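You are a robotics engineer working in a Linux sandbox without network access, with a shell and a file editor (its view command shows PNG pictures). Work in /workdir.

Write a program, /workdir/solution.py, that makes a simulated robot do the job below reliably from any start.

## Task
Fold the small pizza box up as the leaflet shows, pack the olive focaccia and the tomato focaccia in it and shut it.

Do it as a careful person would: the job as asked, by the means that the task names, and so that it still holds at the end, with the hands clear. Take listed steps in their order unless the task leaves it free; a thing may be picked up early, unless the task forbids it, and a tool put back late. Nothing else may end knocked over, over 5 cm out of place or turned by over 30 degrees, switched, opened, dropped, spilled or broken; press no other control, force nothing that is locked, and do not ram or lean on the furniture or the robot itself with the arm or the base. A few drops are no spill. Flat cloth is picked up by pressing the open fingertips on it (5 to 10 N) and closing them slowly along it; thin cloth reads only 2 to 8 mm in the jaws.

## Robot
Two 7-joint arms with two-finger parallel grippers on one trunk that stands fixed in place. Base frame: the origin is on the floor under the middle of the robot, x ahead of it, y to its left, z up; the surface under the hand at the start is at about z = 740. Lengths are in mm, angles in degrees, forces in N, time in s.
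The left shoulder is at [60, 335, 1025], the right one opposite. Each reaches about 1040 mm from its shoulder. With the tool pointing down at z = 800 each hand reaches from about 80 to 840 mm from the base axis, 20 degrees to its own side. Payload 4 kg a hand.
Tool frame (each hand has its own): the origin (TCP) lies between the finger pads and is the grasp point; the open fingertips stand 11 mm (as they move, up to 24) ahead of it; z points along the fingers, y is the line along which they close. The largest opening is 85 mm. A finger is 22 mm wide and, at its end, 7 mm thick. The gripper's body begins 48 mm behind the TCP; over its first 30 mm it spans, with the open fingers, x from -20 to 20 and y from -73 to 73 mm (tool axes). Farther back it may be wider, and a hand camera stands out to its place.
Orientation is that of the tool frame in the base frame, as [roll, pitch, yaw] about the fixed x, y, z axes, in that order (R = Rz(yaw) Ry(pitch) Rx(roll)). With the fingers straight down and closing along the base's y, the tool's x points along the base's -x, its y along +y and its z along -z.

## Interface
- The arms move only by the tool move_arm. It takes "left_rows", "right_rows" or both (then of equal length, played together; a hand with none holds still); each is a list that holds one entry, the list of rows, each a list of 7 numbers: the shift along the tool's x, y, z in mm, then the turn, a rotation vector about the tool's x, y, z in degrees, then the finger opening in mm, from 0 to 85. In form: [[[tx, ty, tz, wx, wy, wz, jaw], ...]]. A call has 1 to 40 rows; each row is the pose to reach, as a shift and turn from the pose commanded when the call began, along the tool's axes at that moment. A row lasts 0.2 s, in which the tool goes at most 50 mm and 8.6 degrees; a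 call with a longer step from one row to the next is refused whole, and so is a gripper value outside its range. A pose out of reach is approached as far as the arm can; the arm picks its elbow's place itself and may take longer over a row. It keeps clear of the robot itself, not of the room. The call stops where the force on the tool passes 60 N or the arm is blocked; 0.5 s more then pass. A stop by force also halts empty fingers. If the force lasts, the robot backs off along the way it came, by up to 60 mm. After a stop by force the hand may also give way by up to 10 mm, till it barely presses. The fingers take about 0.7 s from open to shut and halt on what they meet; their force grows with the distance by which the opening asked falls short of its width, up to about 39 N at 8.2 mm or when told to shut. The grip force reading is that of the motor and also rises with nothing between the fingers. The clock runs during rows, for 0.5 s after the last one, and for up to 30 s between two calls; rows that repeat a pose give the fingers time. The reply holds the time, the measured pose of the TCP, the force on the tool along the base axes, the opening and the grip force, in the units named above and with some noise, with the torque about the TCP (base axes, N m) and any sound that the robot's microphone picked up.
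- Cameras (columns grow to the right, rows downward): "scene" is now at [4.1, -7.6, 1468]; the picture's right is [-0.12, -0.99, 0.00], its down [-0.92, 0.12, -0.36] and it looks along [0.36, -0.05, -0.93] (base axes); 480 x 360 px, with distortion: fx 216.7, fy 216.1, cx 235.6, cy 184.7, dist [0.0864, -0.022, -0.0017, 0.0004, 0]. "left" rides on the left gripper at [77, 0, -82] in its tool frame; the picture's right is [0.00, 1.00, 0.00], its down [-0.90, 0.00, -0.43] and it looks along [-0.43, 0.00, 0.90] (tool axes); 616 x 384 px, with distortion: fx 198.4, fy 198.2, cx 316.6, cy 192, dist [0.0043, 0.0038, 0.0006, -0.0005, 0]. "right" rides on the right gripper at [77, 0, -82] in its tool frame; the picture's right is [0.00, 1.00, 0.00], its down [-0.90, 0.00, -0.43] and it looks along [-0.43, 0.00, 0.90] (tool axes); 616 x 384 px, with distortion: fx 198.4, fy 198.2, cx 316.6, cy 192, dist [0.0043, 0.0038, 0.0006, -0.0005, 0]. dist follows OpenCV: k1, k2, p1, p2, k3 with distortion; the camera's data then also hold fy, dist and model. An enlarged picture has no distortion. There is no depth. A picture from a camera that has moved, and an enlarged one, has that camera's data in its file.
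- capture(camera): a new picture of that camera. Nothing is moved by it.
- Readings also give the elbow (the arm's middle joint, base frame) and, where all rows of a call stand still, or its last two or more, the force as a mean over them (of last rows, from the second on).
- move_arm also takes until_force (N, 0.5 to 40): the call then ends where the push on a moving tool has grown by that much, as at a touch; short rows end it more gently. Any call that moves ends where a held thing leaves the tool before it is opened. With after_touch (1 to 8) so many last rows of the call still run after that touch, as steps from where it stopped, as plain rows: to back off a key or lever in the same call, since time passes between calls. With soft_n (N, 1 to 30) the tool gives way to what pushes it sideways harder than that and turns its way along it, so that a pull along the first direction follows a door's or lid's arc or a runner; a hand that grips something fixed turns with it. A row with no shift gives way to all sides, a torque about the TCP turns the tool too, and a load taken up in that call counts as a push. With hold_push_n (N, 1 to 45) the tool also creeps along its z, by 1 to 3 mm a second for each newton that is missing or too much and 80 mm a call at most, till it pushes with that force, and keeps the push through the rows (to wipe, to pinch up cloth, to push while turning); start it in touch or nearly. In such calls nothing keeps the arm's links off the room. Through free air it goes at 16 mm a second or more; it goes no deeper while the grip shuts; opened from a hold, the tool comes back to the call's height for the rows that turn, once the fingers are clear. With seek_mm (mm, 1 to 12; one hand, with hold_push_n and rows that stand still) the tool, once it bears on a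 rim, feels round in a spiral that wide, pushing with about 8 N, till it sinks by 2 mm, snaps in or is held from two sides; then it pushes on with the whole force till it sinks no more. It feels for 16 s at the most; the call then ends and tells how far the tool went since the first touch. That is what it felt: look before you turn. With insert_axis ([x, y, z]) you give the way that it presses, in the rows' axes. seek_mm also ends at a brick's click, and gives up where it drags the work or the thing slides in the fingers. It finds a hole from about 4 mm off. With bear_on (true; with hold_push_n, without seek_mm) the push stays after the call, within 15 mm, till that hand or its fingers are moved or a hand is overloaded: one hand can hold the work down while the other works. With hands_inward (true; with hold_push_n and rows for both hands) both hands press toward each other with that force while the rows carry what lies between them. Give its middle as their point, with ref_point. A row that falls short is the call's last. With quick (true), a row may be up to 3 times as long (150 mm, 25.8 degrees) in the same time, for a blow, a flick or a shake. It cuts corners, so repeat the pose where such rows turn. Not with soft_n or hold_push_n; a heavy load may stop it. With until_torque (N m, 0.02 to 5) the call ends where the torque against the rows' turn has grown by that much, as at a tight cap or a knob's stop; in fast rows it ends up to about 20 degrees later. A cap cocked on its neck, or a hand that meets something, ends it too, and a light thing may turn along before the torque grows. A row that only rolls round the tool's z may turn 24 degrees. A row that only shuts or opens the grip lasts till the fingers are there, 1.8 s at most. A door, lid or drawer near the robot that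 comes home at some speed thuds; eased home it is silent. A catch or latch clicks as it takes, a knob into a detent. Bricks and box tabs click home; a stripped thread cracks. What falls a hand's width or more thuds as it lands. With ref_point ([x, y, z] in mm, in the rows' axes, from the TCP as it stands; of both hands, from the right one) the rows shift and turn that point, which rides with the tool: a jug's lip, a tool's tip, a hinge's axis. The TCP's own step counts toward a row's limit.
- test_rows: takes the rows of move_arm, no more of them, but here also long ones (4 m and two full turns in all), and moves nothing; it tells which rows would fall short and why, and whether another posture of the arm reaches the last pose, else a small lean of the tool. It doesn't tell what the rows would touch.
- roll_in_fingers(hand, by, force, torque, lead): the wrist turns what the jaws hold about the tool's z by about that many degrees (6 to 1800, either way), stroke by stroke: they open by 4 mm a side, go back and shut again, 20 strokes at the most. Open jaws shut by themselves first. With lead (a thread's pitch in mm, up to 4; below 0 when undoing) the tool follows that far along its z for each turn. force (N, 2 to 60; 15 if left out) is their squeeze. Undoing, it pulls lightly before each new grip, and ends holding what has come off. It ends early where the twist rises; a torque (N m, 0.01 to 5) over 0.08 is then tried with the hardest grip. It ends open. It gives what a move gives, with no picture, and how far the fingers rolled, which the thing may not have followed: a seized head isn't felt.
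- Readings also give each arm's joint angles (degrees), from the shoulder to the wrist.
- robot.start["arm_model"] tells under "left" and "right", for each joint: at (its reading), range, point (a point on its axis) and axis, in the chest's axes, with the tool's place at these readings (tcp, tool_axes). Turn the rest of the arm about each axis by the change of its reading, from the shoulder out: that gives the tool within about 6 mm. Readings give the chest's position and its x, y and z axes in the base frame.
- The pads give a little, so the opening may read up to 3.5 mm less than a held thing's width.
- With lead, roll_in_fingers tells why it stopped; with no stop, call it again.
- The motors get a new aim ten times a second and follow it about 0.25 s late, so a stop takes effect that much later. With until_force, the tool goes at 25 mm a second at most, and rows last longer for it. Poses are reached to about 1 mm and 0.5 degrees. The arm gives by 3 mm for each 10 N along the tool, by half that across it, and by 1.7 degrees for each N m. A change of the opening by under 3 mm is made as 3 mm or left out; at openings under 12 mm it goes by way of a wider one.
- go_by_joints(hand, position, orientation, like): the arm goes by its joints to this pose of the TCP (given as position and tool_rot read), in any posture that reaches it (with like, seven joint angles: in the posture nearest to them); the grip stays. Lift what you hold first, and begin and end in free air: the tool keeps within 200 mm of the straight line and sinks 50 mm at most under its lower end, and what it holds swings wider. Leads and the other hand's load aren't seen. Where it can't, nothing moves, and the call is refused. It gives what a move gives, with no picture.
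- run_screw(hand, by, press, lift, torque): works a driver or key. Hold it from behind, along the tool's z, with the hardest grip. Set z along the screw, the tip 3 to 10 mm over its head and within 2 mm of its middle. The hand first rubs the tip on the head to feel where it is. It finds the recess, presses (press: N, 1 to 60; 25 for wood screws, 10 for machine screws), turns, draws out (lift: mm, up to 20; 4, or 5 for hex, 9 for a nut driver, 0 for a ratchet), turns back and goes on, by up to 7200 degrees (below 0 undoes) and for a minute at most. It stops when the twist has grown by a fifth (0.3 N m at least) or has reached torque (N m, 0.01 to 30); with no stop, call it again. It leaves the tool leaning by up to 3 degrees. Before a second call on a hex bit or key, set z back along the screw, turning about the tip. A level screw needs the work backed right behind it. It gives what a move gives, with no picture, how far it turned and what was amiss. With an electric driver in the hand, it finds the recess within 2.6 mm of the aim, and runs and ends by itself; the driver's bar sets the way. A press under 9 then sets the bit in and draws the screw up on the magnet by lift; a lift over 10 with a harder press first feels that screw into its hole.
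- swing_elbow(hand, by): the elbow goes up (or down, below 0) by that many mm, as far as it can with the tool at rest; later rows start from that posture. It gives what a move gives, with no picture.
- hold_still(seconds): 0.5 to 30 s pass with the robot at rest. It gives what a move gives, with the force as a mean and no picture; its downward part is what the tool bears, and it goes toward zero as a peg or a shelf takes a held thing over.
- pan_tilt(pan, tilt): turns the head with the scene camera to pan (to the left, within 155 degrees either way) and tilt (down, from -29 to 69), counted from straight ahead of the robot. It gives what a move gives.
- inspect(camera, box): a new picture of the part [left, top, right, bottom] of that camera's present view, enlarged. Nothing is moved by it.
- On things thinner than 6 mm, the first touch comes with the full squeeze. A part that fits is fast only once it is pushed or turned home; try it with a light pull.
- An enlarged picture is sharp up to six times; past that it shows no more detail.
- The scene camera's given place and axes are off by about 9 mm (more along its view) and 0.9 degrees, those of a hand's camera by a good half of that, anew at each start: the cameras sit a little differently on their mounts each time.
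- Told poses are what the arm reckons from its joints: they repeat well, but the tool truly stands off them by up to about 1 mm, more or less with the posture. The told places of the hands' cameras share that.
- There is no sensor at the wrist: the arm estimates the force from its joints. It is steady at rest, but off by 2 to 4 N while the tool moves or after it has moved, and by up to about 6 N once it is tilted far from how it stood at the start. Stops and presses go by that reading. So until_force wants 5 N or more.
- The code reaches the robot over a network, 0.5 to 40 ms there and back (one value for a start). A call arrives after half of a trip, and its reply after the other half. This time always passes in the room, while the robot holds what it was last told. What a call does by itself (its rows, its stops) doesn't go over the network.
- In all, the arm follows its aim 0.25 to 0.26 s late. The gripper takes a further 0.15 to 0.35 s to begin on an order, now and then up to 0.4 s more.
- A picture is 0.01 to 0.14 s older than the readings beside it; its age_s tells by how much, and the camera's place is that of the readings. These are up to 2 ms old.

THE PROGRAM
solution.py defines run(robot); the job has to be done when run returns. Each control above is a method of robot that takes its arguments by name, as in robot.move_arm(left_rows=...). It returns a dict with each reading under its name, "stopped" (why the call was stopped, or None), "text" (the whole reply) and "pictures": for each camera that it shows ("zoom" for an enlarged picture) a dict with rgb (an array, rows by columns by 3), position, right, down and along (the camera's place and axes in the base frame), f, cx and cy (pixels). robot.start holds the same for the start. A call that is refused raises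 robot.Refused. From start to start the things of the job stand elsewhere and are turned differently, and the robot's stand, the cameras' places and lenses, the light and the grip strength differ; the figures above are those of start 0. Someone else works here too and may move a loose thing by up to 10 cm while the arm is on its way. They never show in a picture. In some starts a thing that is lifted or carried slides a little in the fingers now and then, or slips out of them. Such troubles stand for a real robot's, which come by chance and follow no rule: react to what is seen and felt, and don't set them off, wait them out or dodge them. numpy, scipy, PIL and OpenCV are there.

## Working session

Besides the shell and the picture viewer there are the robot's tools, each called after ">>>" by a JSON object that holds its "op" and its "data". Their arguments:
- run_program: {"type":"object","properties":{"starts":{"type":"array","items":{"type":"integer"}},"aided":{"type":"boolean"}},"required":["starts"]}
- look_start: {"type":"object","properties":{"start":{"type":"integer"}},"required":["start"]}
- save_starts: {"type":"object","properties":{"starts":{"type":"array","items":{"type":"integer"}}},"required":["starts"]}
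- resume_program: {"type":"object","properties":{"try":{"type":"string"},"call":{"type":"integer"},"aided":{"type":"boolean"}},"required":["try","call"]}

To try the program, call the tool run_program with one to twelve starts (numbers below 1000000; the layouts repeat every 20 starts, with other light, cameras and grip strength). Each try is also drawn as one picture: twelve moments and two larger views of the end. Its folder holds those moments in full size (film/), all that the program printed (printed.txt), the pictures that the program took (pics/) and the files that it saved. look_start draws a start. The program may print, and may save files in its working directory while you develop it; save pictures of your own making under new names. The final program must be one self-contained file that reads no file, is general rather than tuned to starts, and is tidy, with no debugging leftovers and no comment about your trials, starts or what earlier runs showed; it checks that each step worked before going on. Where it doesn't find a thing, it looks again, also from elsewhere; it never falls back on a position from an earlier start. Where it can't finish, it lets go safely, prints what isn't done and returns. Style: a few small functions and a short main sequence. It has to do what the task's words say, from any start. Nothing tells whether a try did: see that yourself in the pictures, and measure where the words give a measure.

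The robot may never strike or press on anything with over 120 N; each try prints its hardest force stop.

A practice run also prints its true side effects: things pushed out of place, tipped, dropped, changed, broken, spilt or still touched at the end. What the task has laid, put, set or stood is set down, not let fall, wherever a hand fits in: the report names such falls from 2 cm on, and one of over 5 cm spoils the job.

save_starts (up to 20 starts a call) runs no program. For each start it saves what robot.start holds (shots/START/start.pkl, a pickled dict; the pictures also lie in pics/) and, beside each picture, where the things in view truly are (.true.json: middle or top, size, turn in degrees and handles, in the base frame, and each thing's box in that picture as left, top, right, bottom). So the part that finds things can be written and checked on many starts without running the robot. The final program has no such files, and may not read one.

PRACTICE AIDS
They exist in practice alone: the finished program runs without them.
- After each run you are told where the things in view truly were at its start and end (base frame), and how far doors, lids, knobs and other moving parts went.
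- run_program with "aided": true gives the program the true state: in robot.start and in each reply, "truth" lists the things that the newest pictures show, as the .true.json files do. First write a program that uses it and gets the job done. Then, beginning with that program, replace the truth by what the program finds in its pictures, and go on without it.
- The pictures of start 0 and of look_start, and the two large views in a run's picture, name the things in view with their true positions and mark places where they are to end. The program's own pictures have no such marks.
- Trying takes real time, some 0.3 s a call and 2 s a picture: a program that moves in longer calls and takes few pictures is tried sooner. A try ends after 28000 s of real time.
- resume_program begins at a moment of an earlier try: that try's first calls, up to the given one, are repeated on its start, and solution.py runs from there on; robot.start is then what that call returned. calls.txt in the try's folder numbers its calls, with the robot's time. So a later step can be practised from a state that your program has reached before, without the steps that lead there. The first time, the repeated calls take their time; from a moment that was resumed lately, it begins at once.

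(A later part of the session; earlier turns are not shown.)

```bash
cd /workdir; cat src/g_pack.py; cat dev/hooks.py dev/build.sh dev/log.sh dev/off.py dev/ed.py
```

```text
# ---------------------------------------------------------------- packing and shutting

BOARD = 9.
GRIP_HEIGHT = 7.
# This opening squeezes a focaccia enough to carry it and too little to dent it.
GRIP = 42.
SLOTS = (np.array([-33., 3.]), np.array([33., 3.]))


def across(frame, z, jaw):
    """The right hand across a focaccia, its fingertips z over the table, its camera turned ahead."""
    along = frame[:2, 1] * np.sign(frame[:2, 1] @ [cos(20), sin(20)])
    return with_jaw(tips_at(BASE, lean([1, 0], 0, along), GRIP, [*frame[:2, 3], TABLE + z]), jaw)


def within_box(job, frame):
    return place_of(np.linalg.inv(job.box) @ frame)


def in_box(job, frame):
    return np.all(abs(within_box(job, frame)[:2]) < 75)


def in_slot(job, frame, slot):
    x, y, yaw = within_box(job, frame)
    return np.all(abs([x, y] - slot) + abs(sin(yaw)) * np.array([55, 23]) < [14, 13])


def focaccia_near(view, top, point, reach):
    found = find_focaccias(view, TABLE + top, point, reach)
    return min(found, key=lambda frame: np.linalg.norm(frame[:2, 3] - point[:2]), default=None)


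def loose_focaccias(job, count):
    """So many focaccias outside the box, the olive one first."""
    def seen_by(camera, around, reach):
        return [frame for frame in find_focaccias(job.view(camera), TABLE + BOARD + FOCACCIA_HEIGHT, around, reach)
                if not in_box(job, frame) and depth_on_table(job.room.edge, frame[:3, 3]) > 0]

    glimpsed = [frame[:3, 3] for frame in seen_by('scene', apply(job.box, [150, 50, 0]), 420)]
    beside = apply(job.box, [(300, 70, 0), (200, 0, 0), (380, 0, 0), (300, 180, 0)])
    for around in [*glimpsed, *beside]:
        spot = [around[0] - 35, around[1], TABLE + 220]
        job.arms.move('right', [job.arms.lifted('right')] + [(pose(spot, lean([-1, 0], 25, [1, 0])), 85)] * 2)
        found = seen_by('right', around, 240)
        if len(found) == count:
            return found
    raise Snag('a focaccia is not found')


def pick(job, frame):
    """Take a focaccia by its sides; returns the waypoint of the grip."""
    arms, ground = job.arms, frame[2, 3] - TABLE - FOCACCIA_HEIGHT
    for _ in range(4):
        arms.move('right', [across(frame, 75, 85)] * 2)
        view, before = job.view('right'), frame
        frame = focaccia_near(view, ground + FOCACCIA_HEIGHT, frame[:3, 3], 170)
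        if frame is None:
            raise Snag('the focaccia is not where it was seen')
        beside = view.project(apply(frame, grid([-33, 33], [-45, -30, 30, 45], [-FOCACCIA_HEIGHT])))
        ground = CARD if in_box(job, frame) else BOARD * (np.median(sample(view.brown, beside)) > .25)
        if np.linalg.norm(before[:3, 3] - [*frame[:2, 3], TABLE + ground + FOCACCIA_HEIGHT]) < 5:
            break
    grip = across(frame, ground + GRIP_HEIGHT, GRIP)
    arms.move('right', [across(frame, 75, 57)] * 2 + [across(frame, 45, 57), with_jaw(grip, 57)], step=10)
    arms.move('right', [grip] * 5)
    return grip


def lay_down(job, waypoint):
    job.arms.move('right', [shifted(waypoint, [0, 0, 12])], step=15, carrying=True)
    job.arms.move('right', [shifted(waypoint, [0, 0, .5])], step=5)
    job.arms.move('right', [with_jaw(waypoint, 52)] * 4 + [with_jaw(shifted(waypoint, [0, 0, 90]), 52)], step=20)


def place(job, slot):
    """Carry the held focaccia low to the box and over its side, see how it sits in the fingers and lay it down."""
    arms, target = job.arms, job.box @ planar(*slot, 0)
    outside = job.box @ planar(min(160, within_box(job, arms.tool('right'))[0]), slot[1], 0)
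    arms.move('right', [arms.lifted('right', TABLE + 45 + tip(GRIP))], step=10, carrying=True)
    arms.move('right', [across(outside, 45, GRIP), across(outside, 68, GRIP)] + [across(target, 68, GRIP)] * 2,
              step=25, turn=6, carrying=True)
    tool = arms.tool('right')
    held = focaccia_near(job.view('right'), 68 + FOCACCIA_HEIGHT - GRIP_HEIGHT, tool[:3, 3], 90)
    if held is not None:
        target = pose([*np.clip(tool[:2, 3] - held[:2, 3], -25, 25), 0]) @ target
    arms.move('right', [across(target, 68, GRIP)], step=10, carrying=True)
    lay_down(job, across(target, CARD + GRIP_HEIGHT, GRIP))


def pack(job):
    """Lay the olive and then the tomato focaccia in the box; what has slipped astray is picked up again."""
    for _ in range(8):
        inside = [frame for frame in find_focaccias(job.view('right'), TABLE + CARD + FOCACCIA_HEIGHT, job.box[:3, 3], 120)
                  if in_box(job, frame)]
        free = [slot for slot in SLOTS if not any(in_slot(job, frame, slot) for frame in inside)]
        if not free:
            return
        astray = [frame for frame in inside if not any(in_slot(job, frame, slot) for slot in SLOTS)]
        grip = None
        try:
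            grip = pick(job, (astray or loose_focaccias(job, 2 - len(inside)))[0])
            place(job, free[0])
        except Snag as snag:
            print(f'Packing: {snag}')
            if grip and 'held thing left' not in str(snag):
                job.arms.move('right', [job.arms.lifted('right', TABLE + 85), shifted(grip, [0, 0, 60])], step=20)
                lay_down(job, grip)
            job.arms.let_go()
        job.look()
    raise Snag('the focaccias are not both in the box')


def back_finger(job, point, degrees):
    """The open left hand behind the lid, the pad of its far finger at a point."""
    return pad_at(job.box, lean([0, 1], degrees, [-1, 0]), 85, point, [0, 1])


def lower_lid(job):
    """Push the lid over from behind, until its wings are inside the sides and the fingers straddle the back wall."""
    arms, wall, lid = job.arms, job.folds['back wall'], job.folds['lid']

    def near_finger(point, degrees):
        rotation = lean([0, 1], degrees, [-1, 0])
        return tips_at(job.box, rotation, 85, point, (0, -49.5 * np.sign(rotation[1, 1])))

    def behind(wall, lid, degrees, gap=6, above=-18):
        return near_finger(lid_point(wall, lid, 153) + [0, gap, above], degrees)

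    def on_wall(z):
        return tips_at(job.box, lean([1, 0], 60, [-1, 0]), 0, [68, -77.5, 49 + z], (-11, 0))

    arms.go({'right': [arms.lifted('right'), on_wall(90), on_wall(25)],
             'left': [arms.lifted('left', TABLE + 260), behind(wall, lid, -12, 45, 80)]})
    job.box = pose(arms.press('right', on_wall, 20)) @ job.box
    arms.move('left', [behind(wall, lid, 0, 45)])
    arms.move('left', [behind(wall, lid, 0), behind(58, 12, 3), behind(70, 17, 8), behind(80, 22, 12)], step=15)
    for wall, lid, degrees in ((84, 32, 16), (85, 42, 20), (85, 52, 22), (85, 60, 24)):
        arms.move('left', [near_finger(lid_point(wall, lid, 132, -2), degrees)], step=10)
        if arms.force('left')[2] > 12:
            raise Snag('a wing of the lid sits on a side')
    arms.move('left', [near_finger(lid_point(85, 62, 76, -2), 33), back_finger(job, [0, 97, 40], 33),
                       back_finger(job, [0, 82, 40], 32)], step=10)
    arms.move('right', [on_wall(20), shifted(on_wall(40), job.box[:3, 1] * -50),
                        tips_at(job.box, lean([1, 0], 10, [-1, 0]), 30, [60, -150, 90])], step=25)


def tuck_flap(job):
    """Push the flap in behind the front wall while the left hand bears the lid down, then press the lid home."""
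    arms = job.arms

    def pusher(y, z):
        return tips_at(job.box, lean([0, -1], 6, [0, -1]), 30, [0, y, z], (-11, 0))

    arms.move('right', [pusher(-125, 85)], step=25)
    arms.move('right', [pusher(-100, 84), pusher(-88, 78), pusher(-78, 70), pusher(-68, 63), pusher(-56, 59)], step=6)
    for degrees, y in ((27, -60), (22, -63), (17, -66), (12, -68), (7, -69)):
        arms.go({'left': [back_finger(job, [0, 82, 40], degrees)], 'right': [pusher(y, 59)]}, turn=2.5)
    arms.move('right', [pusher(-90, 62), pusher(-90, 110)], step=15)
    arms.go({'left': [back_finger(job, [0, 90, 40], 20), back_finger(job, [0, 100, 140], 20)],
             'right': [pusher(-35, 110), pusher(-35, 70)]}, step=20)
    arms.move('right', [pusher(-35, 42)], step=5)
    arms.move('right', [pusher(-35, 120)], step=10)


def shut(job):
    lower_lid(job)
    tuck_flap(job)
    job.folds.update({'left lid wing': 90, 'right lid wing': 90, 'lid flap': 88})


# ---------------------------------------------------------------- the job

def fold(job, creases, step, *arguments):
    """Repeat a step until its creases, given with their (usual, least) angles, are seen to stand far enough."""
    for _ in range(4):
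        try:
            step(job, *arguments)
        except Snag as snag:
            print(f'{step.__name__}: {snag}')
            job.arms.let_go()
        job.look({name: usual for name, (usual, _) in creases.items()})
        if all(job.folds[name] >= least for name, (_, least) in creases.items()):
            return
    raise Snag(f'{" and ".join(creases)} would not fold')


def fold_tray(job):
    for s, side in SIDE.items():
        fold(job, {f'{side} side': (80, 68)}, fold_side, s)
    for s, side in SIDE.items():
        fold(job, {f'{side} side': (76, 0), f'{side} front ear': (74, 50), f'{side} back ear': (74, 50)}, fold_ears, s)
    fold(job, {'inner wall': (85, 55)}, curl_front)
    fold(job, {'front wall': (90, 80), 'left side': (90, 0), 'right side': (90, 0)}, fold_front)


def fold_lid(job):
    for s, side in SIDE.items():
        fold(job, {f'{side} lid wing': (100, 92)}, fold_wing, s)
    fold(job, {'lid flap': (58, 40)}, fold_flap)
    fold(job, {'back wall': (42, 25), 'lid': (10, 0), 'lid flap': (44, 0)}, raise_back)


def run(robot):
    job = Job(robot)
    try:
        find_blank(job)
        make_room(job, side_work(), drag_blank)
        fold_tray(job)
        make_room(job, lid_work(), carry_tray)
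        fold_lid(job)
        pack(job)
        fold(job, {'back wall': (90, 80), 'lid': (90, 84)}, shut)
    except (Snag, robot.Refused) as snag:
        job.arms.let_go()
        print(f'Not done: {snag}')


# ======================= DEV HOOKS
import sys, time, pickle, base64, traceback
class Tap:
    def __init__(s, robot):
        s.robot, s.start, s.Refused, s.n, s.truth, s.said, s.t, s.job = robot, robot.start, robot.Refused, 0, {}, {}, 0, None
        s.sw = [99, 99]; s.f = open('log.txt', 'w'); s.note(robot.start)
    def note(s, r):
        for t in r.get('truth') or []: s.truth[t['name'].replace('small pizza box ', '')] = t
        s.t = r.get('time_s', s.t)
    def out(s, text): s.f.write(text.replace(', ', ',') + '\n'); s.f.flush()
    def changes(s):
        now = {}
        for n, t in sorted(s.truth.items()):
            if 'now' in t: now[short(n)] = round(t['now'])
            elif 'centre' in t and 'shirt' not in n:
                now[n.replace('small pizza ', '').replace('pizza box ', '').replace('focaccia', '').strip()[:5]] = (*[round(v) for v in t['centre']], round(t['yaw']), *([t['tilt']] if t.get('tilt') else []))
        old, s.said = s.said, now
        return ' '.join(f'{k}={v}' for k, v in now.items() if old.get(k, 0) != v)
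    def __getattr__(s, name):
        def call(**kw):
            s.n += 1
            r = getattr(s.robot, name)(**kw); s.note(r)
            if name in ('move_arm', 'hold_still', 'swing_elbow', 'go_by_joints'):
                f = sys._getframe(1)
                while f.f_code.co_name in ('send', 'go', 'move', 'wait', 'send_logged'): f = f.f_back
                line = f'{s.n} {f.f_code.co_name}:{f.f_lineno} ' + s.changes()
                sw = [swivel(r, h) for h in HANDS]
                if np.abs(np.subtract(sw, s.sw)).max() > 7: line += f' E{sw}'; s.sw = sw
                for h in HANDS:
                    F = np.array(r[h + '_contact_force'])
                    if np.abs(F).max() > 2.5: line += f' |{h[0]}F{F.round().astype(int).tolist()}'
                    if r[h + '_grasp_force'] > 1 and r[h + '_opening'] > 2: line += f" |{h[0]}G{r[h + '_opening']:.1f}/{r[h + '_grasp_force']:.0f}"
                extra = [l[:150] for l in r['text'].split('\n') if l and not l.startswith(('time_s', 'left_', 'right_', 'chest', 'head pan', 'left joints allow', 'right joints allow')) and 'cx and cy' not in l]
                s.out(line + (' TEXT ' + ' / '.join(extra) if extra else ''))
            return r
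        return call
def swivel(r, h):
    R = Rotation.from_euler('xyz', r[h + '_tool_rot'], degrees=True).as_matrix()
    a = unit(np.array(r[h + '_position']) - 310 * R[:, 2] - SHOULDER[h]); e = np.array(r[h + '_elbow']) - SHOULDER[h]
    out = unit(np.cross([0, 0, 1], a)) * (1 if h == 'left' else -1)
    return round(np.degrees(np.arctan2(e @ out, e @ unit([0, 0, 1] - a * a[2]))))
def short(n): return ''.join(w[0] for w in n.split()).upper()
def report(job, tag):
    tap = job.robot; t = tap.truth.get('small pizza box')
    line = f'{tap.n} == {tag} t={tap.t:.0f} box={place_of(job.box).round(1).tolist()}'
    if t and tap.start.get('truth'):
        e = place_of(np.linalg.inv(planar(*t['centre'][:2], t['yaw'])) @ job.box)
        line += f' err={e.round(1).tolist()} ' + ' '.join(f"{short(n)}={v}/{tap.truth[n]['now']:.0f}" for n, v in job.folds.items() if n in tap.truth and abs(v - tap.truth[n]['now']) > 3)
    else: line += ' ' + ' '.join(f'{short(n)}={v}' for n, v in job.folds.items())
    tap.out(line + f' share={LAST.get("share", 0):.2f}')
    state = {k: v for k, v in vars(job).items() if k not in ('robot', 'arms', 'room')}
    pickle.dump({'n': tap.n, 'state': state, 'goal': job.arms.goal, 'room': job.room and vars(job.room)}, open(f'state_{tap.n}.pkl', 'wb'))
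LAST = {}
def wrap(name, after):
    fn = globals()[name]
    def w(*a, **k):
        r = fn(*a, **k); after(r, *a); return r
    w.__name__ = name; globals()[name] = w
wrap('fit_box', lambda r, *a: LAST.update(share=r[1]))
wrap('find_blank', lambda r, job: report(job, 'blank'))
wrap('survey', lambda r, job: job.robot.out(f"survey edge={place_of(job.room.edge).round().tolist()} leaflet={None if job.room.leaflet is None else place_of(job.room.leaflet @ pose([210, 0, 0])).round().tolist()} true={[place_of(planar(*t['centre'][:2], t['yaw']) @ pose([210, -96.5, 0])).round().tolist() for n, t in job.robot.truth.items() if 'leaflet' in n]}"))
wrap('drag_blank', lambda r, job, place: job.robot.out(f'wanted {place.round().tolist()}'))
wrap('find_focaccias', lambda r, *a: LAST['tap'].out(f"{LAST['tap'].n} foc {[place_of(f).round(1).tolist() for f in r]}"))
_look = Job.look
def look(job, *a, **k):
    try: _look(job, *a, **k)
    finally: report(job, 'look')
Job.look = look
_fold, _pack = fold, pack
def fold(job, creases, step, *a):
    job.robot.out(f'{job.robot.n} ## {step.__name__} {a}')
    if step.__name__ == STOP: raise Snag('dev stop')
    return _fold(job, creases, step, *a)
def pack(job):
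    job.robot.out(f'{job.robot.n} ## pack')
    if STOP == 'pack': raise Snag('dev stop')
    return _pack(job)
_print = print
def print(*a):
    _print(*a); LAST['tap'].out('PRINT ' + ' '.join(map(str, a)))
def restore(robot):
    robot.start = {**robot.robot.hold_still(seconds=.5), 'truth': True}
    RESUME = min(RESUMES, key=lambda d: np.linalg.norm(d['goal']['left'][0][:3, 3] - robot.start['left_position']))
    robot.n = RESUME['n'] + 1
    for h in HANDS: robot.note(robot.robot.capture(camera=h)); robot.n += 1
    job = Job(robot); vars(job).update(RESUME['state']); job.arms.goal = RESUME['goal']
    job.room = Room.__new__(Room); vars(job.room).update(RESUME['room'] or {})
    return job
_run = run
def run(robot):
    LAST['tap'] = tap = Tap(robot)
    try:
        if 'main' in globals(): main(restore(tap) if RESUMES else Job(tap))
        else: _run(tap)
    except Exception:
        tap.out(traceback.format_exc()); _print(traceback.format_exc()[-300:])
#!/bin/bash
# dev/build.sh [extra.py]   env: STOP=step  R="rundir:call rundir:call"  FINAL=1
cd /workdir
cat src/*.py > solution.py
if [ -z "$FINAL" ]; then
python3 - "$R" "$STOP" >> solution.py <<'Q'
import sys,glob,base64,zlib,pickle,numpy as np
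print(f'STOP = {sys.argv[2]!r}')
states=[pickle.load(open('/workdir/runs/{}/state_{}.pkl'.format(*r.split(':')),'rb')) for r in sys.argv[1].split()]
for d in states:
    if d['room']: d['room']['distance']=np.minimum(d['room']['distance'],200).astype(np.uint8).astype(np.float32)
print(f'import pickle, zlib, base64\nRESUMES = pickle.loads(zlib.decompress(base64.b64decode({base64.b64encode(zlib.compress(pickle.dumps(states)))!r})))')
Q
cat dev/hooks.py "$@" >> solution.py
fi
python3 -m py_compile solution.py && wc -l solution.py
#!/bin/bash
# dev/log.sh RUN_start FROM_PATTERN NLINES
grep -A ${3:-40} -m1 -- "$2" /workdir/runs/$1/log.txt | sed 's/ |[lr]G[0-9./]*\( |\|$\)/\1/g; s/hand out of reach,approached as far as the arm can: row [0-9]*//; s/; the commanded pose is now the measured one//; s/views_from_above/look/; s/(1 is at the shoulder)//' | grep -vE '^[0-9]+ [a-z_]+:[0-9]+ *$' | cut -c1-${4:-170}
import sys,glob,pickle,json,time; sys.path.insert(0,'/workdir/dev')
from vis import load
from lay import truth
exec(''.join(open(f).read() for f in sorted(glob.glob('/workdir/src/*.py'))))
np.set_printoptions(precision=1,suppress=True,linewidth=200)
def state(run,n=None):
    fs=sorted(glob.glob(f'/workdir/runs/{run}/state_*.pkl'),key=lambda f:int(f.split('_')[-1][:-4]))
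    return pickle.load(open(fs[0] if n is None else f'/workdir/runs/{run}/state_{n}.pkl','rb'))
def pics(run,cam=''): return sorted(glob.glob(f'/workdir/runs/{run}/pics/*{cam}.png'))
def view(run,f): return View(load(f),state(run)['state']['mounts'][f[:-4].split('_')[-1]])
def sub(f, old, new):
    p=f'/workdir/src/{f}.py'; s=open(p).read()
    assert s.count(old)==1,(f,old[:40],s.count(old))
    open(p,'w').write(s.replace(old,new))
def between(f, start, end, new):
    p=f'/workdir/src/{f}.py'; s=open(p).read()
    i=s.index(start); j=s.index(end,i+1) if end else len(s)
    open(p,'w').write(s[:i]+new+s[j:])
```

```bash
cd /workdir; dev/log.sh 045_start7 "## curl_front" 62 150; echo ------; dev/log.sh 045_start15 "## curl_front" 70 150
```

```text
82 ## curl_front ()
83 hold_down:623  E[31,41] |lF[3,-1,1]
84 press:277 box=(442,224,741,-88) |lF[-3,1,20]
85 press:279  |lF[8,2,39]
86 curl_front:764  |lF[8,2,39] |rF[-2,-2,9]
87 curl_front:764  |lF[8,2,39] |rF[-12,-3,7]
88 curl_front:764 IW=22 WT=20 |lF[8,2,39] |rF[-13,-2,5]
89 curl_front:764 IW=6 WT=5 |lF[8,2,39]
90 curl_front:764 FW=8 IW=24 WT=44 |lF[7,2,39] |rF[-4,1,1]
91 curl_front:764 FW=5 IW=20 WT=39 |lF[8,2,39] |rF[-1,1,3]
92 curl_front:764 FW=1 IW=19 WT=66 |lF[8,2,39] |rF[-11,-1,4]
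93 curl_front:764 FW=0 IW=13 LFE=90 RFE=90 WT=141 |lF[8,2,39] |rF[-7,1,5]
94 curl_front:764 WT=140 |lF[8,2,39] |rF[-4,0,3]
95 curl_front:764 IW=10 LFE=73 RFE=74 WT=74 |lF[7,2,39]
96 look:604 box=(439,224,742,-89) TEXT stopped in row 3 (left hand): the held thing left the tool
97 look:604  E[66,53]
99 == look t=215 box=[440.4,224.0,-88.4] err=[0.0,1.4,0.6] IW=84/10 share=0.98
99 ## fold_front ()
100 hold_down:623  E[31,35]
101 press:277 box=(439,224,741,-89) |lF[-1,2,20]
102 press:279  |lF[3,2,32]
103 raise_front:777 box=(439,224,741,-88) |lF[4,2,32] |rF[1,2,3]
104 raise_front:778 WT=75 |lF[3,2,32] |rF[-5,1,3]
105 raise_front:780 FW=40 |lF[4,2,32] |rF[-8,-1,1]
106 raise_front:780 FW=86 IW=8 LFE=105 LS=74 RFE=104 RS=75 WT=59 E[31,27] |lF[4,2,32] |rF[-5,1,1]
107 lock_front:790 LFE=103 LS=77 RFE=102 RS=77 WT=61 |lF[4,2,32]
108 lock_front:790 FW=83 IW=13 LS=84 RS=84 WT=76 |lF[4,2,32] |rF[-1,1,6]
109 lock_front:790 IW=19 LFE=95 LS=91 RFE=96 RS=91 WT=91 E[31,38] |lF[4,2,32] |rF[0,-1,7]
110 lock_front:790 FW=84 IW=35 LFE=89 LS=90 RFE=95 RS=92 WT=85 |lF[4,2,32] |rF[-4,-5,19]
111 lock_front:793 FW=89 IW=54 LFE=90 RFE=90 RS=90 WT=98 E[30,49] |lF[1,2,5] |rG31.2/4 TEXT stopped in row 4 (right hand): the held thing left the too
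112 lock_front:793 IW=55 |lF[2,1,36] |rF[0,-3,5]
113 lock_front:793 IW=62 WT=97 |lF[2,1,36] |rF[3,-1,2]
114 lock_front:793 IW=65 WT=94 |lF[2,1,37] |rF[6,0,-1]
115 lock_front:793 IW=70 LS=89 RS=89 WT=91 |lF[2,1,36] |rF[6,2,0]
116 lock_front:793 IW=72 WT=90 |lF[2,1,36] |rF[6,1,2]
117 lock_front:793 IW=77 WT=87 E[31,39] |lF[1,1,36] |rF[6,0,4]
118 lock_front:793 WT=86 |lF[2,1,36] |rF[3,0,4]
119 lock_front:793 IW=78 |lF[2,1,36] |rF[1,-6,19]
120 lock_front:794 FW=49 IW=41 LFE=82 LS=84 RFE=82 RS=84 WT=70 |lF[2,1,36]
121 seat_front:799  |lF[2,1,36]
122 seat_front:800 FW=50 IW=49 LFE=88 LS=90 RFE=88 RS=90 WT=71 |lF[2,1,36] |rF[2,-8,27]
123 seat_front:801 FW=48 IW=42 LFE=82 LS=84 RFE=82 RS=84 WT=70 |lF[2,1,36]
124 look:604 FW=47 IW=41 box=(437,224,742,-88) TEXT stopped in row 3 (left hand): the held thing left the tool
125 look:604  E[64,48]
127 == look t=260 box=[437.0,220.2,-87.6] err=[3.8,-0.1,0.4] LS=80/84 RS=90/84 LFE=90/82 RFE=90/82 IW=90/41 WT=90/70 share=0.89
128 hold_down:623  E[30,28]
129 press:277 box=(437,224,741,-88) |lF[-1,1,21]
130 press:279  |lF[2,1,31]
131 raise_front:777  |lF[2,1,30]
132 raise_front:778  |lF[2,1,30]
133 raise_front:780 FW=50 LS=83 RS=83 WT=68 |lF[2,1,30]
134 raise_front:780 FW=87 IW=39 LFE=98 RFE=98 WT=56 |lF[2,1,30] |rF[-4,2,3]
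135 lock_front:790 FW=84 LFE=89 RFE=89 WT=58 |lF[3,1,30]
136 lock_front:790 FW=80 IW=41 LFE=88 RFE=88 |lF[2,1,30]
137 lock_front:790 FW=82 IW=56 LFE=89 LS=87 RFE=89 RS=87 WT=62 E[28,36] |lF[-1,-1,4] |rF[0,-2,3] |rG34.4/1 TEXT stopped in row 3 (right hand): the hel
138 lock_front:790 FW=83 IW=58 WT=63 |lF[4,-4,31] |rF[1,0,6]
139 lock_front:790 FW=87 IW=65 LS=89 RS=89 WT=81 |lF[3,-3,31] |rF[1,1,4]
140 lock_front:793 FW=89 IW=64 LFE=90 LS=90 RFE=90 RS=90 WT=94 E[29,47] |lF[3,-3,31] |rF[0,-2,3]
141 lock_front:793 FW=90 IW=76 LS=89 RS=89 WT=86 |lF[3,-3,31] |rG26.4/13
142 lock_front:793 IW=108 box=(436,225,741,-88) WT=69 |lF[2,-3,31] |rF[2,-2,3]
143 lock_front:793 LS=88 RS=88 WT=73 |lF[2,-4,31] |rG11.5/20
144 lock_front:793 IW=106 WT=74 |lF[2,-3,31] |rF[1,2,-4]
145 lock_front:793 WT=73 E[29,39] |lF[2,-3,31] |rF[4,2,-6]
------
78 ## curl_front ()
79 hold_down:623  E[45,33] |lF[-1,-1,4]
80 press:277 box=(528,21,741,-92) |lF[-2,2,17]
81 press:279  |lF[5,0,38]
82 curl_front:764  |lF[5,1,38] |rF[-1,-3,7]
83 curl_front:764  |lF[6,1,38] |rF[-16,0,7]
84 curl_front:764 IW=29 WT=15 |lF[6,1,38] |rF[-14,0,7]
85 curl_front:764 IW=10 WT=1 |lF[5,1,38]
86 curl_front:764 FW=5 IW=62 WT=14 |lF[5,1,38] |rF[-4,1,2]
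87 curl_front:764 FW=4 IW=54 WT=11 |lF[5,1,38] |rF[-2,0,3]
88 curl_front:764 FW=5 IW=67 WT=15 |lF[6,1,37] |rF[-19,-1,4]
89 curl_front:764 IW=66 RFE=72 box=(534,21,741,-93) WT=16 |lF[13,0,34] |rF[-28,0,5]
90 curl_front:764 FW=9 |lF[13,0,33] |rF[-26,-1,4]
91 curl_front:764 FW=1 IW=35 box=(533,21,741,-92) WT=4 |lF[11,1,34]
92 look:604 FW=0 box=(521,24,742,-93) |lF[-2,3,3] TEXT stopped in row 3 (left hand): the held thing left the tool
93 look:604  E[69,56]
95 == look t=208 box=[522.5,25.2,-93.0] err=[-1.2,1.4,0.0] LFE=68/74 IW=40/35 share=0.97
96 hold_down:623  E[44,32] |lF[-1,3,3]
97 press:277 box=(521,24,741,-93) |lF[-3,1,20]
98 press:279  |lF[5,1,32]
99 curl_front:764 IW=23 WT=0 |lF[5,1,32] |rF[0,-2,7]
100 curl_front:764 IW=27 WT=2 |lF[5,1,32] |rF[-10,-1,10]
101 curl_front:764 FW=8 IW=47 WT=8 |lF[5,1,32]
102 curl_front:764 FW=0 IW=31 WT=1 |lF[5,1,32]
103 curl_front:764 FW=12 IW=58 box=(520,24,741,-93) WT=12 |lF[5,1,33] |rF[-3,0,0]
104 curl_front:764 FW=3 IW=57 WT=10 |lF[5,1,33] |rF[-3,0,1]
105 curl_front:764 FW=4 IW=68 box=(521,24,741,-93) WT=15 |lF[6,1,32] |rF[-21,-2,5]
106 curl_front:764 LFE=73 box=(531,24,741,-93) |lF[12,1,29] |rF[-24,1,4]
107 curl_front:764 FW=7 IW=66 |lF[12,1,29] |rF[-24,1,5]
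108 curl_front:764 FW=1 IW=37 box=(530,24,741,-93) WT=5 |lF[10,0,30]
109 look:604 FW=0 box=(521,26,742,-94) WT=4 TEXT stopped in row 3 (left hand): the held thing left the tool
110 look:604  E[68,55]
112 == look t=239 box=[522.0,27.5,-93.5] err=[-1.6,0.9,0.5] LFE=68/73 IW=42/37 share=0.98
113 hold_down:623  E[43,31]
114 press:277 box=(521,26,741,-94) |lF[-4,0,18]
115 press:279  |lF[6,2,35]
116 curl_front:764 IW=22 WT=0 |lF[6,2,35] |rF[0,-2,9]
117 curl_front:764 IW=29 WT=2 |lF[6,2,35] |rF[-5,0,8]
118 curl_front:764 FW=7 IW=47 WT=7 |lF[6,2,36]
119 curl_front:764 FW=0 IW=32 box=(520,26,741,-94) WT=1 |lF[6,2,36] |rF[0,0,4]
120 curl_front:764 FW=11 IW=59 WT=11 |lF[5,2,36]
121 curl_front:764 FW=2 IW=57 WT=9 |lF[6,2,36] |rG50.8/1
122 curl_front:764 FW=4 IW=68 box=(521,26,741,-94) WT=14 |lF[6,2,35] |rF[-20,-2,4]
123 curl_front:764 FW=3 box=(527,26,741,-94) WT=16 |lF[15,-2,31] |rF[-27,1,4]
124 curl_front:764 FW=7 |lF[15,-2,31] |rF[-26,0,4]
125 curl_front:764 FW=1 IW=38 box=(525,26,741,-94) WT=5 |lF[11,0,33]
126 look:604 box=(515,29,742,-94) TEXT stopped in row 3 (left hand): the held thing left the tool
127 look:604  E[66,53]
129 == look t=270 box=[516.3,30.7,-94.2] err=[-1.7,1.2,-0.2] LFE=68/73 IW=46/38 share=0.98
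130 hold_down:623  E[41,30]
131 press:277 box=(515,29,741,-94) |lF[-2,3,19]
132 press:279  |lF[4,2,36]
133 curl_front:764 FW=0 IW=23 WT=0 |lF[4,2,36] |rF[-1,-1,9]
134 curl_front:764 IW=30 WT=2 |lF[4,2,36] |rF[-5,0,8]
135 curl_front:764 FW=6 IW=48 WT=8 |lF[4,2,36]
136 curl_front:764 FW=0 IW=32 WT=1 |lF[4,2,36] |rF[0,0,5]
137 curl_front:764 FW=12 IW=59 box=(514,29,741,-94) WT=11 |lF[4,2,36]
138 curl_front:764 FW=2 IW=57 WT=10 |lF[4,2,36]
139 curl_front:764 FW=4 IW=68 box=(515,29,741,-94) WT=15 |lF[4,2,36] |rF[-20,-2,5]
140 curl_front:764 FW=5 IW=67 box=(527,29,741,-95) |lF[11,1,30] |rF[-20,0,5]
141 curl_front:764 FW=8 IW=63 |lF[11,1,30] |rF[-20,1,4]
142 curl_front:764 FW=1 IW=38 box=(526,29,741,-95) WT=5 |lF[9,1,31]
143 look:604 box=(517,32,742,-95) |lF[-1,-1,4] TEXT stopped in row 3 (left hand): the held thing left the tool
144 look:604  E[66,52]
146 == look t=301 box=[518.5,33.2,-94.8] err=[-1.3,1.4,0.2] LFE=68/73 LBE=76/73 IW=46/38 share=0.97
148 let_go:269  |lF[0,1,4]
PRINT Not done: inner wall would not fold
```

```bash
cd /workdir; ls runs | tr '\n' ' '; ls start0/pics; cat dev/kin.py; cat dev/t3.py; cat dev/mont.py
```

```text
002_start15 003_start15 004_start8 005_start4 006_start8 007_start8 008_start8 009_start8 010_start8 011_start8 012_start8 013_start8 014_start8 015_start8 016_start8 017_start8 018_start8 019_start8 020_start8 021_start8 022_start8 023_start8 024_start8 025_start8 026_start8 027_start8 028_start8 029_start8 030_start8 031_start8 032_start8 033_start8 034_start8 035_start8 036_start8 037_start8 038_start8 039_start0 039_start3 039_start8 040_start8 041_start18 042_start13 042_start3 042_start8 042_start9 043_start1 043_start15 043_start18 043_start3 043_start8 043_start9 044_start8 045_start0 045_start13 045_start15 045_start16 045_start3 045_start7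 045_start9 000_left.json
000_left.png
000_right.json
000_right.png
000_scene.json
000_scene.png
import pickle,numpy as np
from scipy.optimize import least_squares
from scipy.spatial.transform import Rotation as Rot
_s=pickle.load(open('/workdir/shots/8/start.pkl','rb'))
CH=np.array([0,0,1024.6])
def fk(h,q,m=None):
    m=m or _s['arm_model'][h]
    T=np.eye(4); pts=[]
    for i in range(7):
        p=np.array(m['point'][i]); a=np.array(m['axis'][i]); a=a/np.linalg.norm(a)
        pts.append(T[:3,:3]@p+T[:3,3]+CH)
        R=Rot.from_rotvec(a*np.radians(q[i]-m['at'][i])).as_matrix()
        S=np.eye(4); S[:3,:3]=R; S[:3,3]=p-R@p; T=T@S
    E=np.eye(4); E[:3,:3]=np.array(m['tool_axes']).T; E[:3,3]=m['tcp']
    T=T@E; T[:3,3]+=CH
    return T,np.array(pts)
SH={'left':np.array([60,335,1025.]),'right':np.array([60,-335,1025.])}
def un(v): return v/np.linalg.norm(v)
def swiv(h,T,el):
    a=un(T[:3,3]-310*T[:3,2]-SH[h]); e=el-SH[h]
    out=un(np.cross([0,0,1],a))*(1 if h=='left' else -1)
    return np.degrees(np.arctan2(e@out,e@un(np.array([0,0,1])-a*a[2])))
def ik(h,T,sw,q0):
    def r(q):
        F,p=fk(h,q)
        return np.r_[F[:3,3]-T[:3,3],5*Rot.from_matrix(F[:3,:3].T@T[:3,:3]).as_rotvec(degrees=True),3*(swiv(h,F,p[3])-sw)]
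    f=least_squares(r,q0); return f.x,f.cost
exec(open('/workdir/dev/off.py').read())
np.set_printoptions(precision=0)
for n in map(int,sys.argv[1:]) if sys.argv[1:] else range(20):
    s=pickle.load(open(f'/workdir/shots/{n}/start.pkl','rb')); d=truth(n); t0=time.time()
    V={c:View(p) for c,p in s['pictures'].items()}
    t=d['small pizza box']; B=planar(*t['centre'][:2],t['yaw'],TABLE)
    B,k=fit_box(list(V.values()),B,{},[[v] for v in V.values()])
    edge=find_table_edge(V['scene'])
    L=find_leaflet(V['left'],edge)
    if L is None: L=find_leaflet(V['scene'],edge)
    R=Room(V['scene'],edge,L,slabs(B,{}))
    w=({},*side_work()); g=R.best_place(B,*w); m=R.margins(g[None],*w)[:,0]; out=f'{n} {place_of(B)}->{g} {m.min():.0f}#{m.argmin()}'
    b=B; k=0; worst=99
    while np.abs(change_to(b,g)).max()>1 and k<16:
        p=R.next_place(b,{},g); worst=min(worst,R.clearance(carried(np.linspace(p-change_to(b,p),p,10)[1:],footprint({}))).min()); b=planar(*p,TABLE); k+=1; out+=f" {p}" if sys.argv[1:] else ""
    F={'left side':90,'right side':90,'front wall':90,'wall top':90,'inner wall':90,**{f'{a} {e} ear':90 for a in HANDS for e in ('front','back')}}
    w=(F,*lid_work()); g=R.best_place(b,*w); m=R.margins(g[None],*w)[:,0]
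    print(out,f'strokes {k} {worst:.0f} tray {g} {m.min():.0f}#{m.argmin()}',f'{time.time()-t0:.0f}s')
import sys,glob
from PIL import Image, ImageDraw
# usage: mont.py run pattern cols [scale] [first] [last]
run=sorted(glob.glob(f'/workdir/runs/{int(sys.argv[1]):03d}_*'))[0] if sys.argv[1].isdigit() else sorted(glob.glob('/workdir/runs/*'))[int(sys.argv[1][1:] or 1)*-1]
fs=sorted(glob.glob(f'{run}/pics/*{sys.argv[2]}*.png')) if sys.argv[2]!='film' else sorted(glob.glob(f'{run}/film/*.png'))
cols=int(sys.argv[3]); sc=float(sys.argv[4]) if len(sys.argv)>4 else 1
a=int(sys.argv[5]) if len(sys.argv)>5 else 0; e=int(sys.argv[6]) if len(sys.argv)>6 else None
fs=fs[a:e]
ims=[Image.open(f) for f in fs]
ims=[i.resize((int(i.width*sc),int(i.height*sc)),Image.LANCZOS) for i in ims]
w=max(i.width for i in ims); h=max(i.height for i in ims)
W=Image.new('RGB',(w*cols,h*((len(ims)+cols-1)//cols)))
for k,(i,f) in enumerate(zip(ims,fs)):
    W.paste(i,((k%cols)*w,(k//cols)*h)); d=ImageDraw.Draw(W); d.rectangle([(k%cols)*w,(k//cols)*h,(k%cols)*w+70,(k//cols)*h+12],fill='black'); d.text(((k%cols)*w+2,(k//cols)*h),f.split('/')[-1][:-4],fill='yellow')
W.save('/tmp/m.png'); print(run,len(ims),W.size)
```

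```bash
cd /workdir; for s in 15 3; do echo "== 043 $s"; grep -E "raise_front|lock_front|seat_front" runs/043_start$s/log.txt | head -24 | sed 's/ |lF[^|]*//' | cut -c1-140; done; echo; dev/log.sh 045_start3 "## fold_front" 30 140 | sed 's/ |lF[^|]*//'
```

```text
== 043 15
== 043 3
109 raise_front:769 |lG54.0/10
110 raise_front:770 |lG53.5/10 |rF[-12,-3,2]
111 raise_front:772 FW=44 LFE=73 WT=11|lG54.0/9 |rF[-11,-2,4]
112 raise_front:772 FW=86 IW=66 LFE=94 LS=73 RFE=93 RS=73 WT=8|lG54.0/10 |rF[-3,0,1]
113 lock_front:782 IW=67 LFE=92 LS=74 RFE=92 RS=74|lG54.0/10
114 lock_front:782 FW=88 IW=74 LFE=95 LS=75 RFE=94 RS=75 WT=7|lG53.5/10 |rF[4,-4,15] |rG41.2/5
115 lock_front:782 FW=91 IW=79 LFE=100 LS=76 RFE=99 RS=76 WT=6|lG53.5/9 |rF[5,-4,24] |rG37.2/13
116 lock_front:782 FW=93 IW=84 LFE=103 LS=79 RFE=102 RS=79 WT=8|lG53.5/9 |rF[4,-9,36] |rG35.3/20
117 lock_front:785 FW=92 IW=88 LFE=102 LS=81 RS=80 WT=9|lG54.8/11 |rF[3,-11,49] |rG33.2/9
118 lock_front:785 FW=82 IW=94 LFE=88 LS=83 RFE=88 RS=83 WT=17|lG53.5/9 |rF[3,-9,48] |rG23.9/7
119 lock_front:785 IW=95 WT=18|lG53.5/9 |rF[0,-11,51] |rG13.2/11
120 lock_front:785 FW=84 IW=79 LFE=89 LS=88 RFE=89 RS=88 box=(443,177,741,-89) WT=55|rF[1,0,5] TEXT stopped in row 2 (right hand): the held 
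121 lock_front:785 FW=87 IW=92 LS=89 RS=89 WT=61|lG54.4/12 |rF[16,1,26] |rG8.4/2
122 lock_front:785 FW=90 IW=113 LFE=90 RFE=90 box=(441,177,741,-89) WT=65|lG54.8/12 |rF[18,2,14]
123 lock_front:785 IW=108 box=(440,177,741,-89) WT=66|lG54.8/12 |rF[19,2,10]
124 lock_front:785 IW=112 WT=67|lG54.8/12 |rF[18,3,10]
125 lock_front:785 IW=110 WT=68|lG54.8/12 |rF[16,0,13]
126 lock_front:786 FW=50 IW=72 LFE=80 LS=80 RFE=80 RS=81 WT=37|lG54.8/12
127 seat_front:791 FW=51 IW=73 LFE=81 LS=81 RFE=81|lG54.8/12 |rF[-1,-2,10]
128 seat_front:792 FW=53 IW=86 LFE=88 LS=90 RFE=88 RS=90 WT=36|lG54.8/12 |rF[0,-8,30]
129 seat_front:793 FW=51 IW=81 LFE=84 LS=86 RFE=84 RS=86|lG54.8/12
147 raise_front:769 FW=101 IW=50 LFE=138 LS=71 RFE=139 RS=72 WT=25|lG52.7/9 |rF[-8,-1,5]
148 raise_front:770 FW=110 LFE=153 LS=62 RFE=153 RS=62|lG52.7/10 |rF[-14,-1,5]
149 raise_front:772 FW=60 IW=55 LFE=87 LS=63 RFE=87 RS=64 box=(440,177,741,-89) WT=29|lG52.7/9

144 ## fold_front ()
145 hold_down:623  E[3,33]
146 press:277 box=(442,186,741,-91)
147 press:279 
148 raise_front:777 |rF[-1,1,3]
149 raise_front:778 WT=79|rF[-6,0,1]
150 raise_front:780 FW=40|rF[-7,-2,0]
151 raise_front:780 FW=89 IW=4 LFE=108 LS=74 RFE=108 RS=74 WT=60 E[3,25]|rF[-4,-1,4]
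152 lock_front:790 FW=87 LS=72 RFE=105 RS=75 WT=63
153 lock_front:790 FW=84 IW=7 LFE=109 LS=82 RFE=106 RS=83 WT=79|rF[1,0,5]
154 lock_front:790 FW=81 IW=13 LFE=103 LS=92 RFE=100 RS=91 WT=93 E[3,37]|rF[0,-1,12]
155 lock_front:790 FW=82 IW=28 LFE=102 RFE=89 RS=89 WT=84|rF[-4,-6,26]
156 lock_front:793 FW=91 IW=93 LFE=100 RFE=93 RS=85 WT=41 E[3,3]|rF[1,-6,24] |rG34.4/9 TEXT the right forearm leant on somethin
157 lock_front:793 FW=90 IW=102 LFE=90 LS=87 RFE=91 WT=46|rF[1,-4,22]
158 lock_front:793 FW=89 IW=111 RFE=90 RS=87 WT=58|rF[3,1,10]
159 lock_front:793 FW=90 IW=101 LS=89 RS=89 WT=79|rF[1,3,5]
160 lock_front:793 WT=80|rF[2,1,3] |rG9.7/21 TEXT heard: click,click
161 lock_front:793 IW=100 WT=79|rF[6,3,1]
162 lock_front:793 IW=99 WT=82|rG9.7/21
163 lock_front:793 |rF[-1,-5,18]
164 lock_front:794 IW=97 E[3,-17]
165 seat_front:799 
166 seat_front:800 FW=91 IW=90 LFE=91 RFE=91 WT=89|rF[-5,-7,27]
167 seat_front:801 FW=89 LFE=90 RFE=90
168 look:604 box=(440,187,741,-91) TEXT stopped in row 2 (left hand): the held thing left the tool
169 look:604  E[20,-6]
171 == look t=322 box=[438.2,185.9,-90.4] err=[1.1,-1.8,0.6] LBE=76/72 RBE=78/74 share=0.91
survey edge=[224.0,0.0,0.0] leaflet=[615.0,365.0,-99.0] true=[[619.0,358.0,-97.0]]
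173 carry_tray:675  E[21,-15]
174 carry_tray:676 FW=90 box=(440,187,742,-91) WT=90
175 carry_tray:677 box=(397,153,743,-90)
```

```bash
cd /workdir; dev/log.sh 045_start7 "145 lock_front" 12 150; for s in 0 13 9 16 3; do echo "== $s"; dev/log.sh 045_start$s "## curl_front" 14 140 | sed 's/ |lF[^|]*//' | grep curl_front:; done
```

```text
145 lock_front:793 WT=73 E[29,39] |lF[2,-3,31] |rF[4,2,-6]
146 lock_front:793 IW=103 LS=89 RS=89 WT=78 |lF[2,-3,31] |rF[2,0,-4]
147 lock_front:793 IW=102 |lF[2,-3,31] |rF[-1,-6,12]
148 lock_front:794 IW=98 WT=81 |lF[2,-3,31] |lG55.9/13 TEXT heard: click,click
149 seat_front:799  |lF[2,-3,31]
150 seat_front:800 IW=90 LFE=91 RFE=91 WT=89 |lF[3,-3,30] |rF[-2,-9,26]
151 seat_front:801 FW=89 IW=89 LFE=90 RFE=90 WT=90 |lF[2,-3,31]
152 look:604 box=(434,226,741,-88) TEXT stopped in row 2 (left hand): the held thing left the tool
153 look:604  E[61,47]
155 == look t=305 box=[434.3,224.7,-88.1] err=[1.3,0.3,-0.1]  share=1.00
157 look:604  E[9,13] |lF[1,-1,-3]
survey edge=[224.0,0.0,0.0] leaflet=None true=[]
161 carry_tray:675  E[9,39] |lF[1,-3,-4]
== 0
88 curl_front:764 |rF[0,-2,6] |rG50.9/1 TEXT stops so far: 1,the hardest at 60 N
89 curl_front:764 |rF[-15,-3,6] |rG52.5/8 TEXT stops so far: 1,the hardest at 60 N
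90 curl_front:764 IW=29 WT=16|rF[-13,-3,6] |rG52.5/8 TEXT stops so far: 1,the hardest at 60 N
91 curl_front:764 IW=10 WT=2|lG52.8/12 TEXT stops so far: 1,the hardest at 60 N
92 curl_front:764 FW=6 IW=59 box=(438,128,741,-83) WT=15|rF[-3,0,2] |rG50.9/1 TEXT stops so far: 1,the hardest at 60 N
93 curl_front:764 FW=4 IW=52 WT=11|rG50.9/1 TEXT stops so far: 1,the hardest at 60 N
94 curl_front:764 FW=5 IW=65 WT=16|rF[-18,-5,3] |rG52.8/10 TEXT stops so far: 1,the hardest at 60 N
95 curl_front:764 FW=4 box=(443,130,741,-83) WT=18|rF[-27,-6,4] |rG54.1/15 TEXT stops so far: 1,the hardest at 60 N
96 curl_front:764 FW=8 IW=61|rF[-26,-5,4] |rG54.1/14 TEXT stops so far: 1,the hardest at 60 N
97 curl_front:764 FW=1 IW=33 box=(442,130,741,-83) WT=5|lG53.1/12 TEXT stops so far: 1,the hardest at 60 N
== 13
106 curl_front:764 |rF[0,-4,7]
107 curl_front:764 box=(515,82,741,-94)|rF[-11,-4,5]
108 curl_front:764 IW=24 WT=20|rF[-12,0,4]
109 curl_front:764 IW=7 WT=5|rF[0,-2,3]
110 curl_front:764 FW=3 IW=53 WT=23|rF[-5,-1,1]
111 curl_front:764 FW=4 IW=44 WT=17|rF[-3,-2,4]
112 curl_front:764 FW=5 IW=58 WT=23|rF[-16,-4,4]
113 curl_front:764 FW=4 IW=56 box=(519,83,741,-94) WT=27|rF[-27,-3,5]
114 curl_front:764 FW=8 IW=52 WT=28|rF[-27,-2,3]
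115 curl_front:764 FW=0 IW=28 box=(519,82,741,-94) WT=11
== 9
88 curl_front:764 |rF[-3,-1,6]
89 curl_front:764 |rF[-19,-1,5]
90 curl_front:764 |rF[-3,-1,1]
91 curl_front:764 
92 curl_front:764 IW=65 WT=11|rF[-10,-2,13]
93 curl_front:764 IW=19 box=(510,235,741,-101) WT=0|rF[-30,2,12]
94 curl_front:764 FW=1 IW=22 LFE=72 box=(523,234,741,-102) WT=1|rF[-3,-1,1] TEXT stops so far: 1 / stopped in row 6 (right hand
PRINT curl_front: stopped in row 6 (right hand): the arm was blocked
== 16
112 curl_front:764 |rF[0,-2,5]
113 curl_front:764 |rF[-10,1,4]
114 curl_front:764 IW=15 WT=25|rF[-8,1,3]
115 curl_front:764 IW=1 WT=8
116 curl_front:764 FW=6 IW=14 box=(434,305,741,-99) WT=55|rF[-4,2,2]
117 curl_front:764 FW=4 IW=10 WT=48|rF[-4,-1,3]
118 curl_front:764 FW=1 WT=73|rF[-9,1,4]
119 curl_front:764 FW=0 IW=5 LFE=76 RFE=76 WT=124|rF[-14,2,3]
120 curl_front:764 LFE=82 RFE=82 WT=132|rF[-9,2,2]
121 curl_front:764 IW=3 LFE=72 RFE=73 WT=66
== 3
131 curl_front:764 |rF[1,-2,6]
132 curl_front:764 |rF[-12,-2,8]
133 curl_front:764 IW=17 WT=26|rF[-12,-1,5]
134 curl_front:764 IW=3 WT=8
135 curl_front:764 FW=5 IW=16 WT=55|rF[-6,1,1]
136 curl_front:764 FW=4 IW=11 WT=48|rF[-2,0,3]
137 curl_front:764 FW=2 IW=12 WT=72|rF[-11,0,2]
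138 curl_front:764 IW=6 LFE=79 RFE=79 WT=126|rF[-16,-2,4]
139 curl_front:764 FW=0 IW=8 LFE=87 RFE=87 WT=138|rF[-6,0,3]
140 curl_front:764 IW=5 LFE=72 RFE=72 WT=70
```

```bash
cd /workdir; ls runs/032_start8; tail -32 runs/032_start8/printed.txt | cut -c1-170; echo; grep -E "lock_front" runs/045_start7/log.txt | head -14 | sed 's/ |l[FG][^|]*//g' | cut -c1-130
```

```text
calls.txt
film
film.png
pics
printed.txt
solution.py
   (left tool)
[at corner] box=[513,167,741],-92,0 IW=69 LBE=72 LFE=73 LS=76 RBE=74 RFE=72 RS=76 WT=11 |r F=[-16,-2,4] e=[-10,1,-1]
[raise] WT=14 FW=16 |r F=[-14,-1,1] e=[-10,1,-2]
[raise] FW=41 |r F=[-14,-2,7] e=[-9,1,3]
[raise] box=[514,167,741],-92,0 FW=68 IW=68 LFE=82 LS=75 RFE=82 RS=74 WT=11 |r F=[-5,0,1] e=[-3,0,-1]
[raise] FW=88 IW=64 LFE=93 RFE=94 WT=10 |r F=[-4,-1,2] e=[-2,0,1]
[roll (-3,46,33,44) 44] FW=86 IW=65 LFE=90 RFE=92 |r F=[-4,0,1]
[roll (-9,42,18,40) 39] FW=87 IW=74 LFE=92 LS=76 RFE=93 RS=75 WT=8 |r F=[-1,-4,13] e=[4,-1,10]
   (left tool)
[roll (-9,35,8,34) 35] box=[517,167,741],-92,0 FW=86 IW=95 LFE=89 LS=80 RFE=89 RS=80 WT=10 |r F=[4,-1,13] e=[6,1,10]
[roll (-7,28,0,27) 28] FW=89 IW=114 LFE=90 LS=84 RFE=90 RS=84 WT=20 |r F=[3,-2,10] e=[5,1,7]
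[roll (-4,28,0,19) 22] FW=90 IW=117 LS=85 RS=85 WT=23 |r F=[5,0,8] e=[6,1,6]
[roll (-1.5,31,0,13) 20] IW=120 WT=25 |r F=[4,1,4] e=[6,1,3]
[roll (-1.5,34,0,9) 18] box=[516,167,741],-92,0 IW=123 LS=86 RS=86 WT=28 |r F=[6,2,-1] e=[6,0,0]
[roll (-1.5,34,0,9,3) 16] IW=125 WT=29 |r F=[5,2,0] e=[6,0,0]
[roll (-1.5,26,0,9,3) 14] IW=126 LS=87 RS=87 WT=36 |r F=[2,-2,10] e=[5,0,7]
[roll (-1.5,18,0,9,3) 12] IW=124 WT=46 |r F=[-1,-5,19] e=[4,0,13]
[locked] FW=50 IW=70 LFE=81 LS=83 RFE=80 RS=82 WT=22
   (left tool)
[end] box=[515,167,742],-92,0 FW=49 |l F=[0,0,0] |r F=[-2,1,1]

107 lock_front:790 LFE=103 LS=77 RFE=102 RS=77 WT=61|lG54.0/10
108 lock_front:790 FW=83 IW=13 LS=84 RS=84 WT=76|lG54.0/10 |rF[-1,1,6] |rG39.6/2
109 lock_front:790 IW=19 LFE=95 LS=91 RFE=96 RS=91 WT=91 E[31,38]|lG54.0/10 |rF[0,-1,7]
110 lock_front:790 FW=84 IW=35 LFE=89 LS=90 RFE=95 RS=92 WT=85|lG53.5/11 |rF[-4,-5,19] |rG31.9/6
111 lock_front:793 FW=89 IW=54 LFE=90 RFE=90 RS=90 WT=98 E[30,49]|rG31.2/4 TEXT stopped in row 4 (right hand): the held thing left
112 lock_front:793 IW=55|lG53.5/12 |rF[0,-3,5] |rG30.8/3
113 lock_front:793 IW=62 WT=97|lG53.5/12 |rF[3,-1,2] |rG27.1/15
114 lock_front:793 IW=65 WT=94|lG53.5/12 |rF[6,0,-1] |rG25.9/22
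115 lock_front:793 IW=70 LS=89 RS=89 WT=91|lG53.5/12 |rF[6,2,0] |rG21.1/23
116 lock_front:793 IW=72 WT=90|lG53.5/12 |rF[6,1,2] |rG18.0/25
117 lock_front:793 IW=77 WT=87 E[31,39]|lG53.5/12 |rF[6,0,4] |rG16.8/23
118 lock_front:793 WT=86|lG53.5/12 |rF[3,0,4] |rG16.8/23
119 lock_front:793 IW=78|lG53.5/12 |rF[1,-6,19] |rG16.8/23
120 lock_front:794 FW=49 IW=41 LFE=82 LS=84 RFE=82 RS=84 WT=70|lG53.5/12
```

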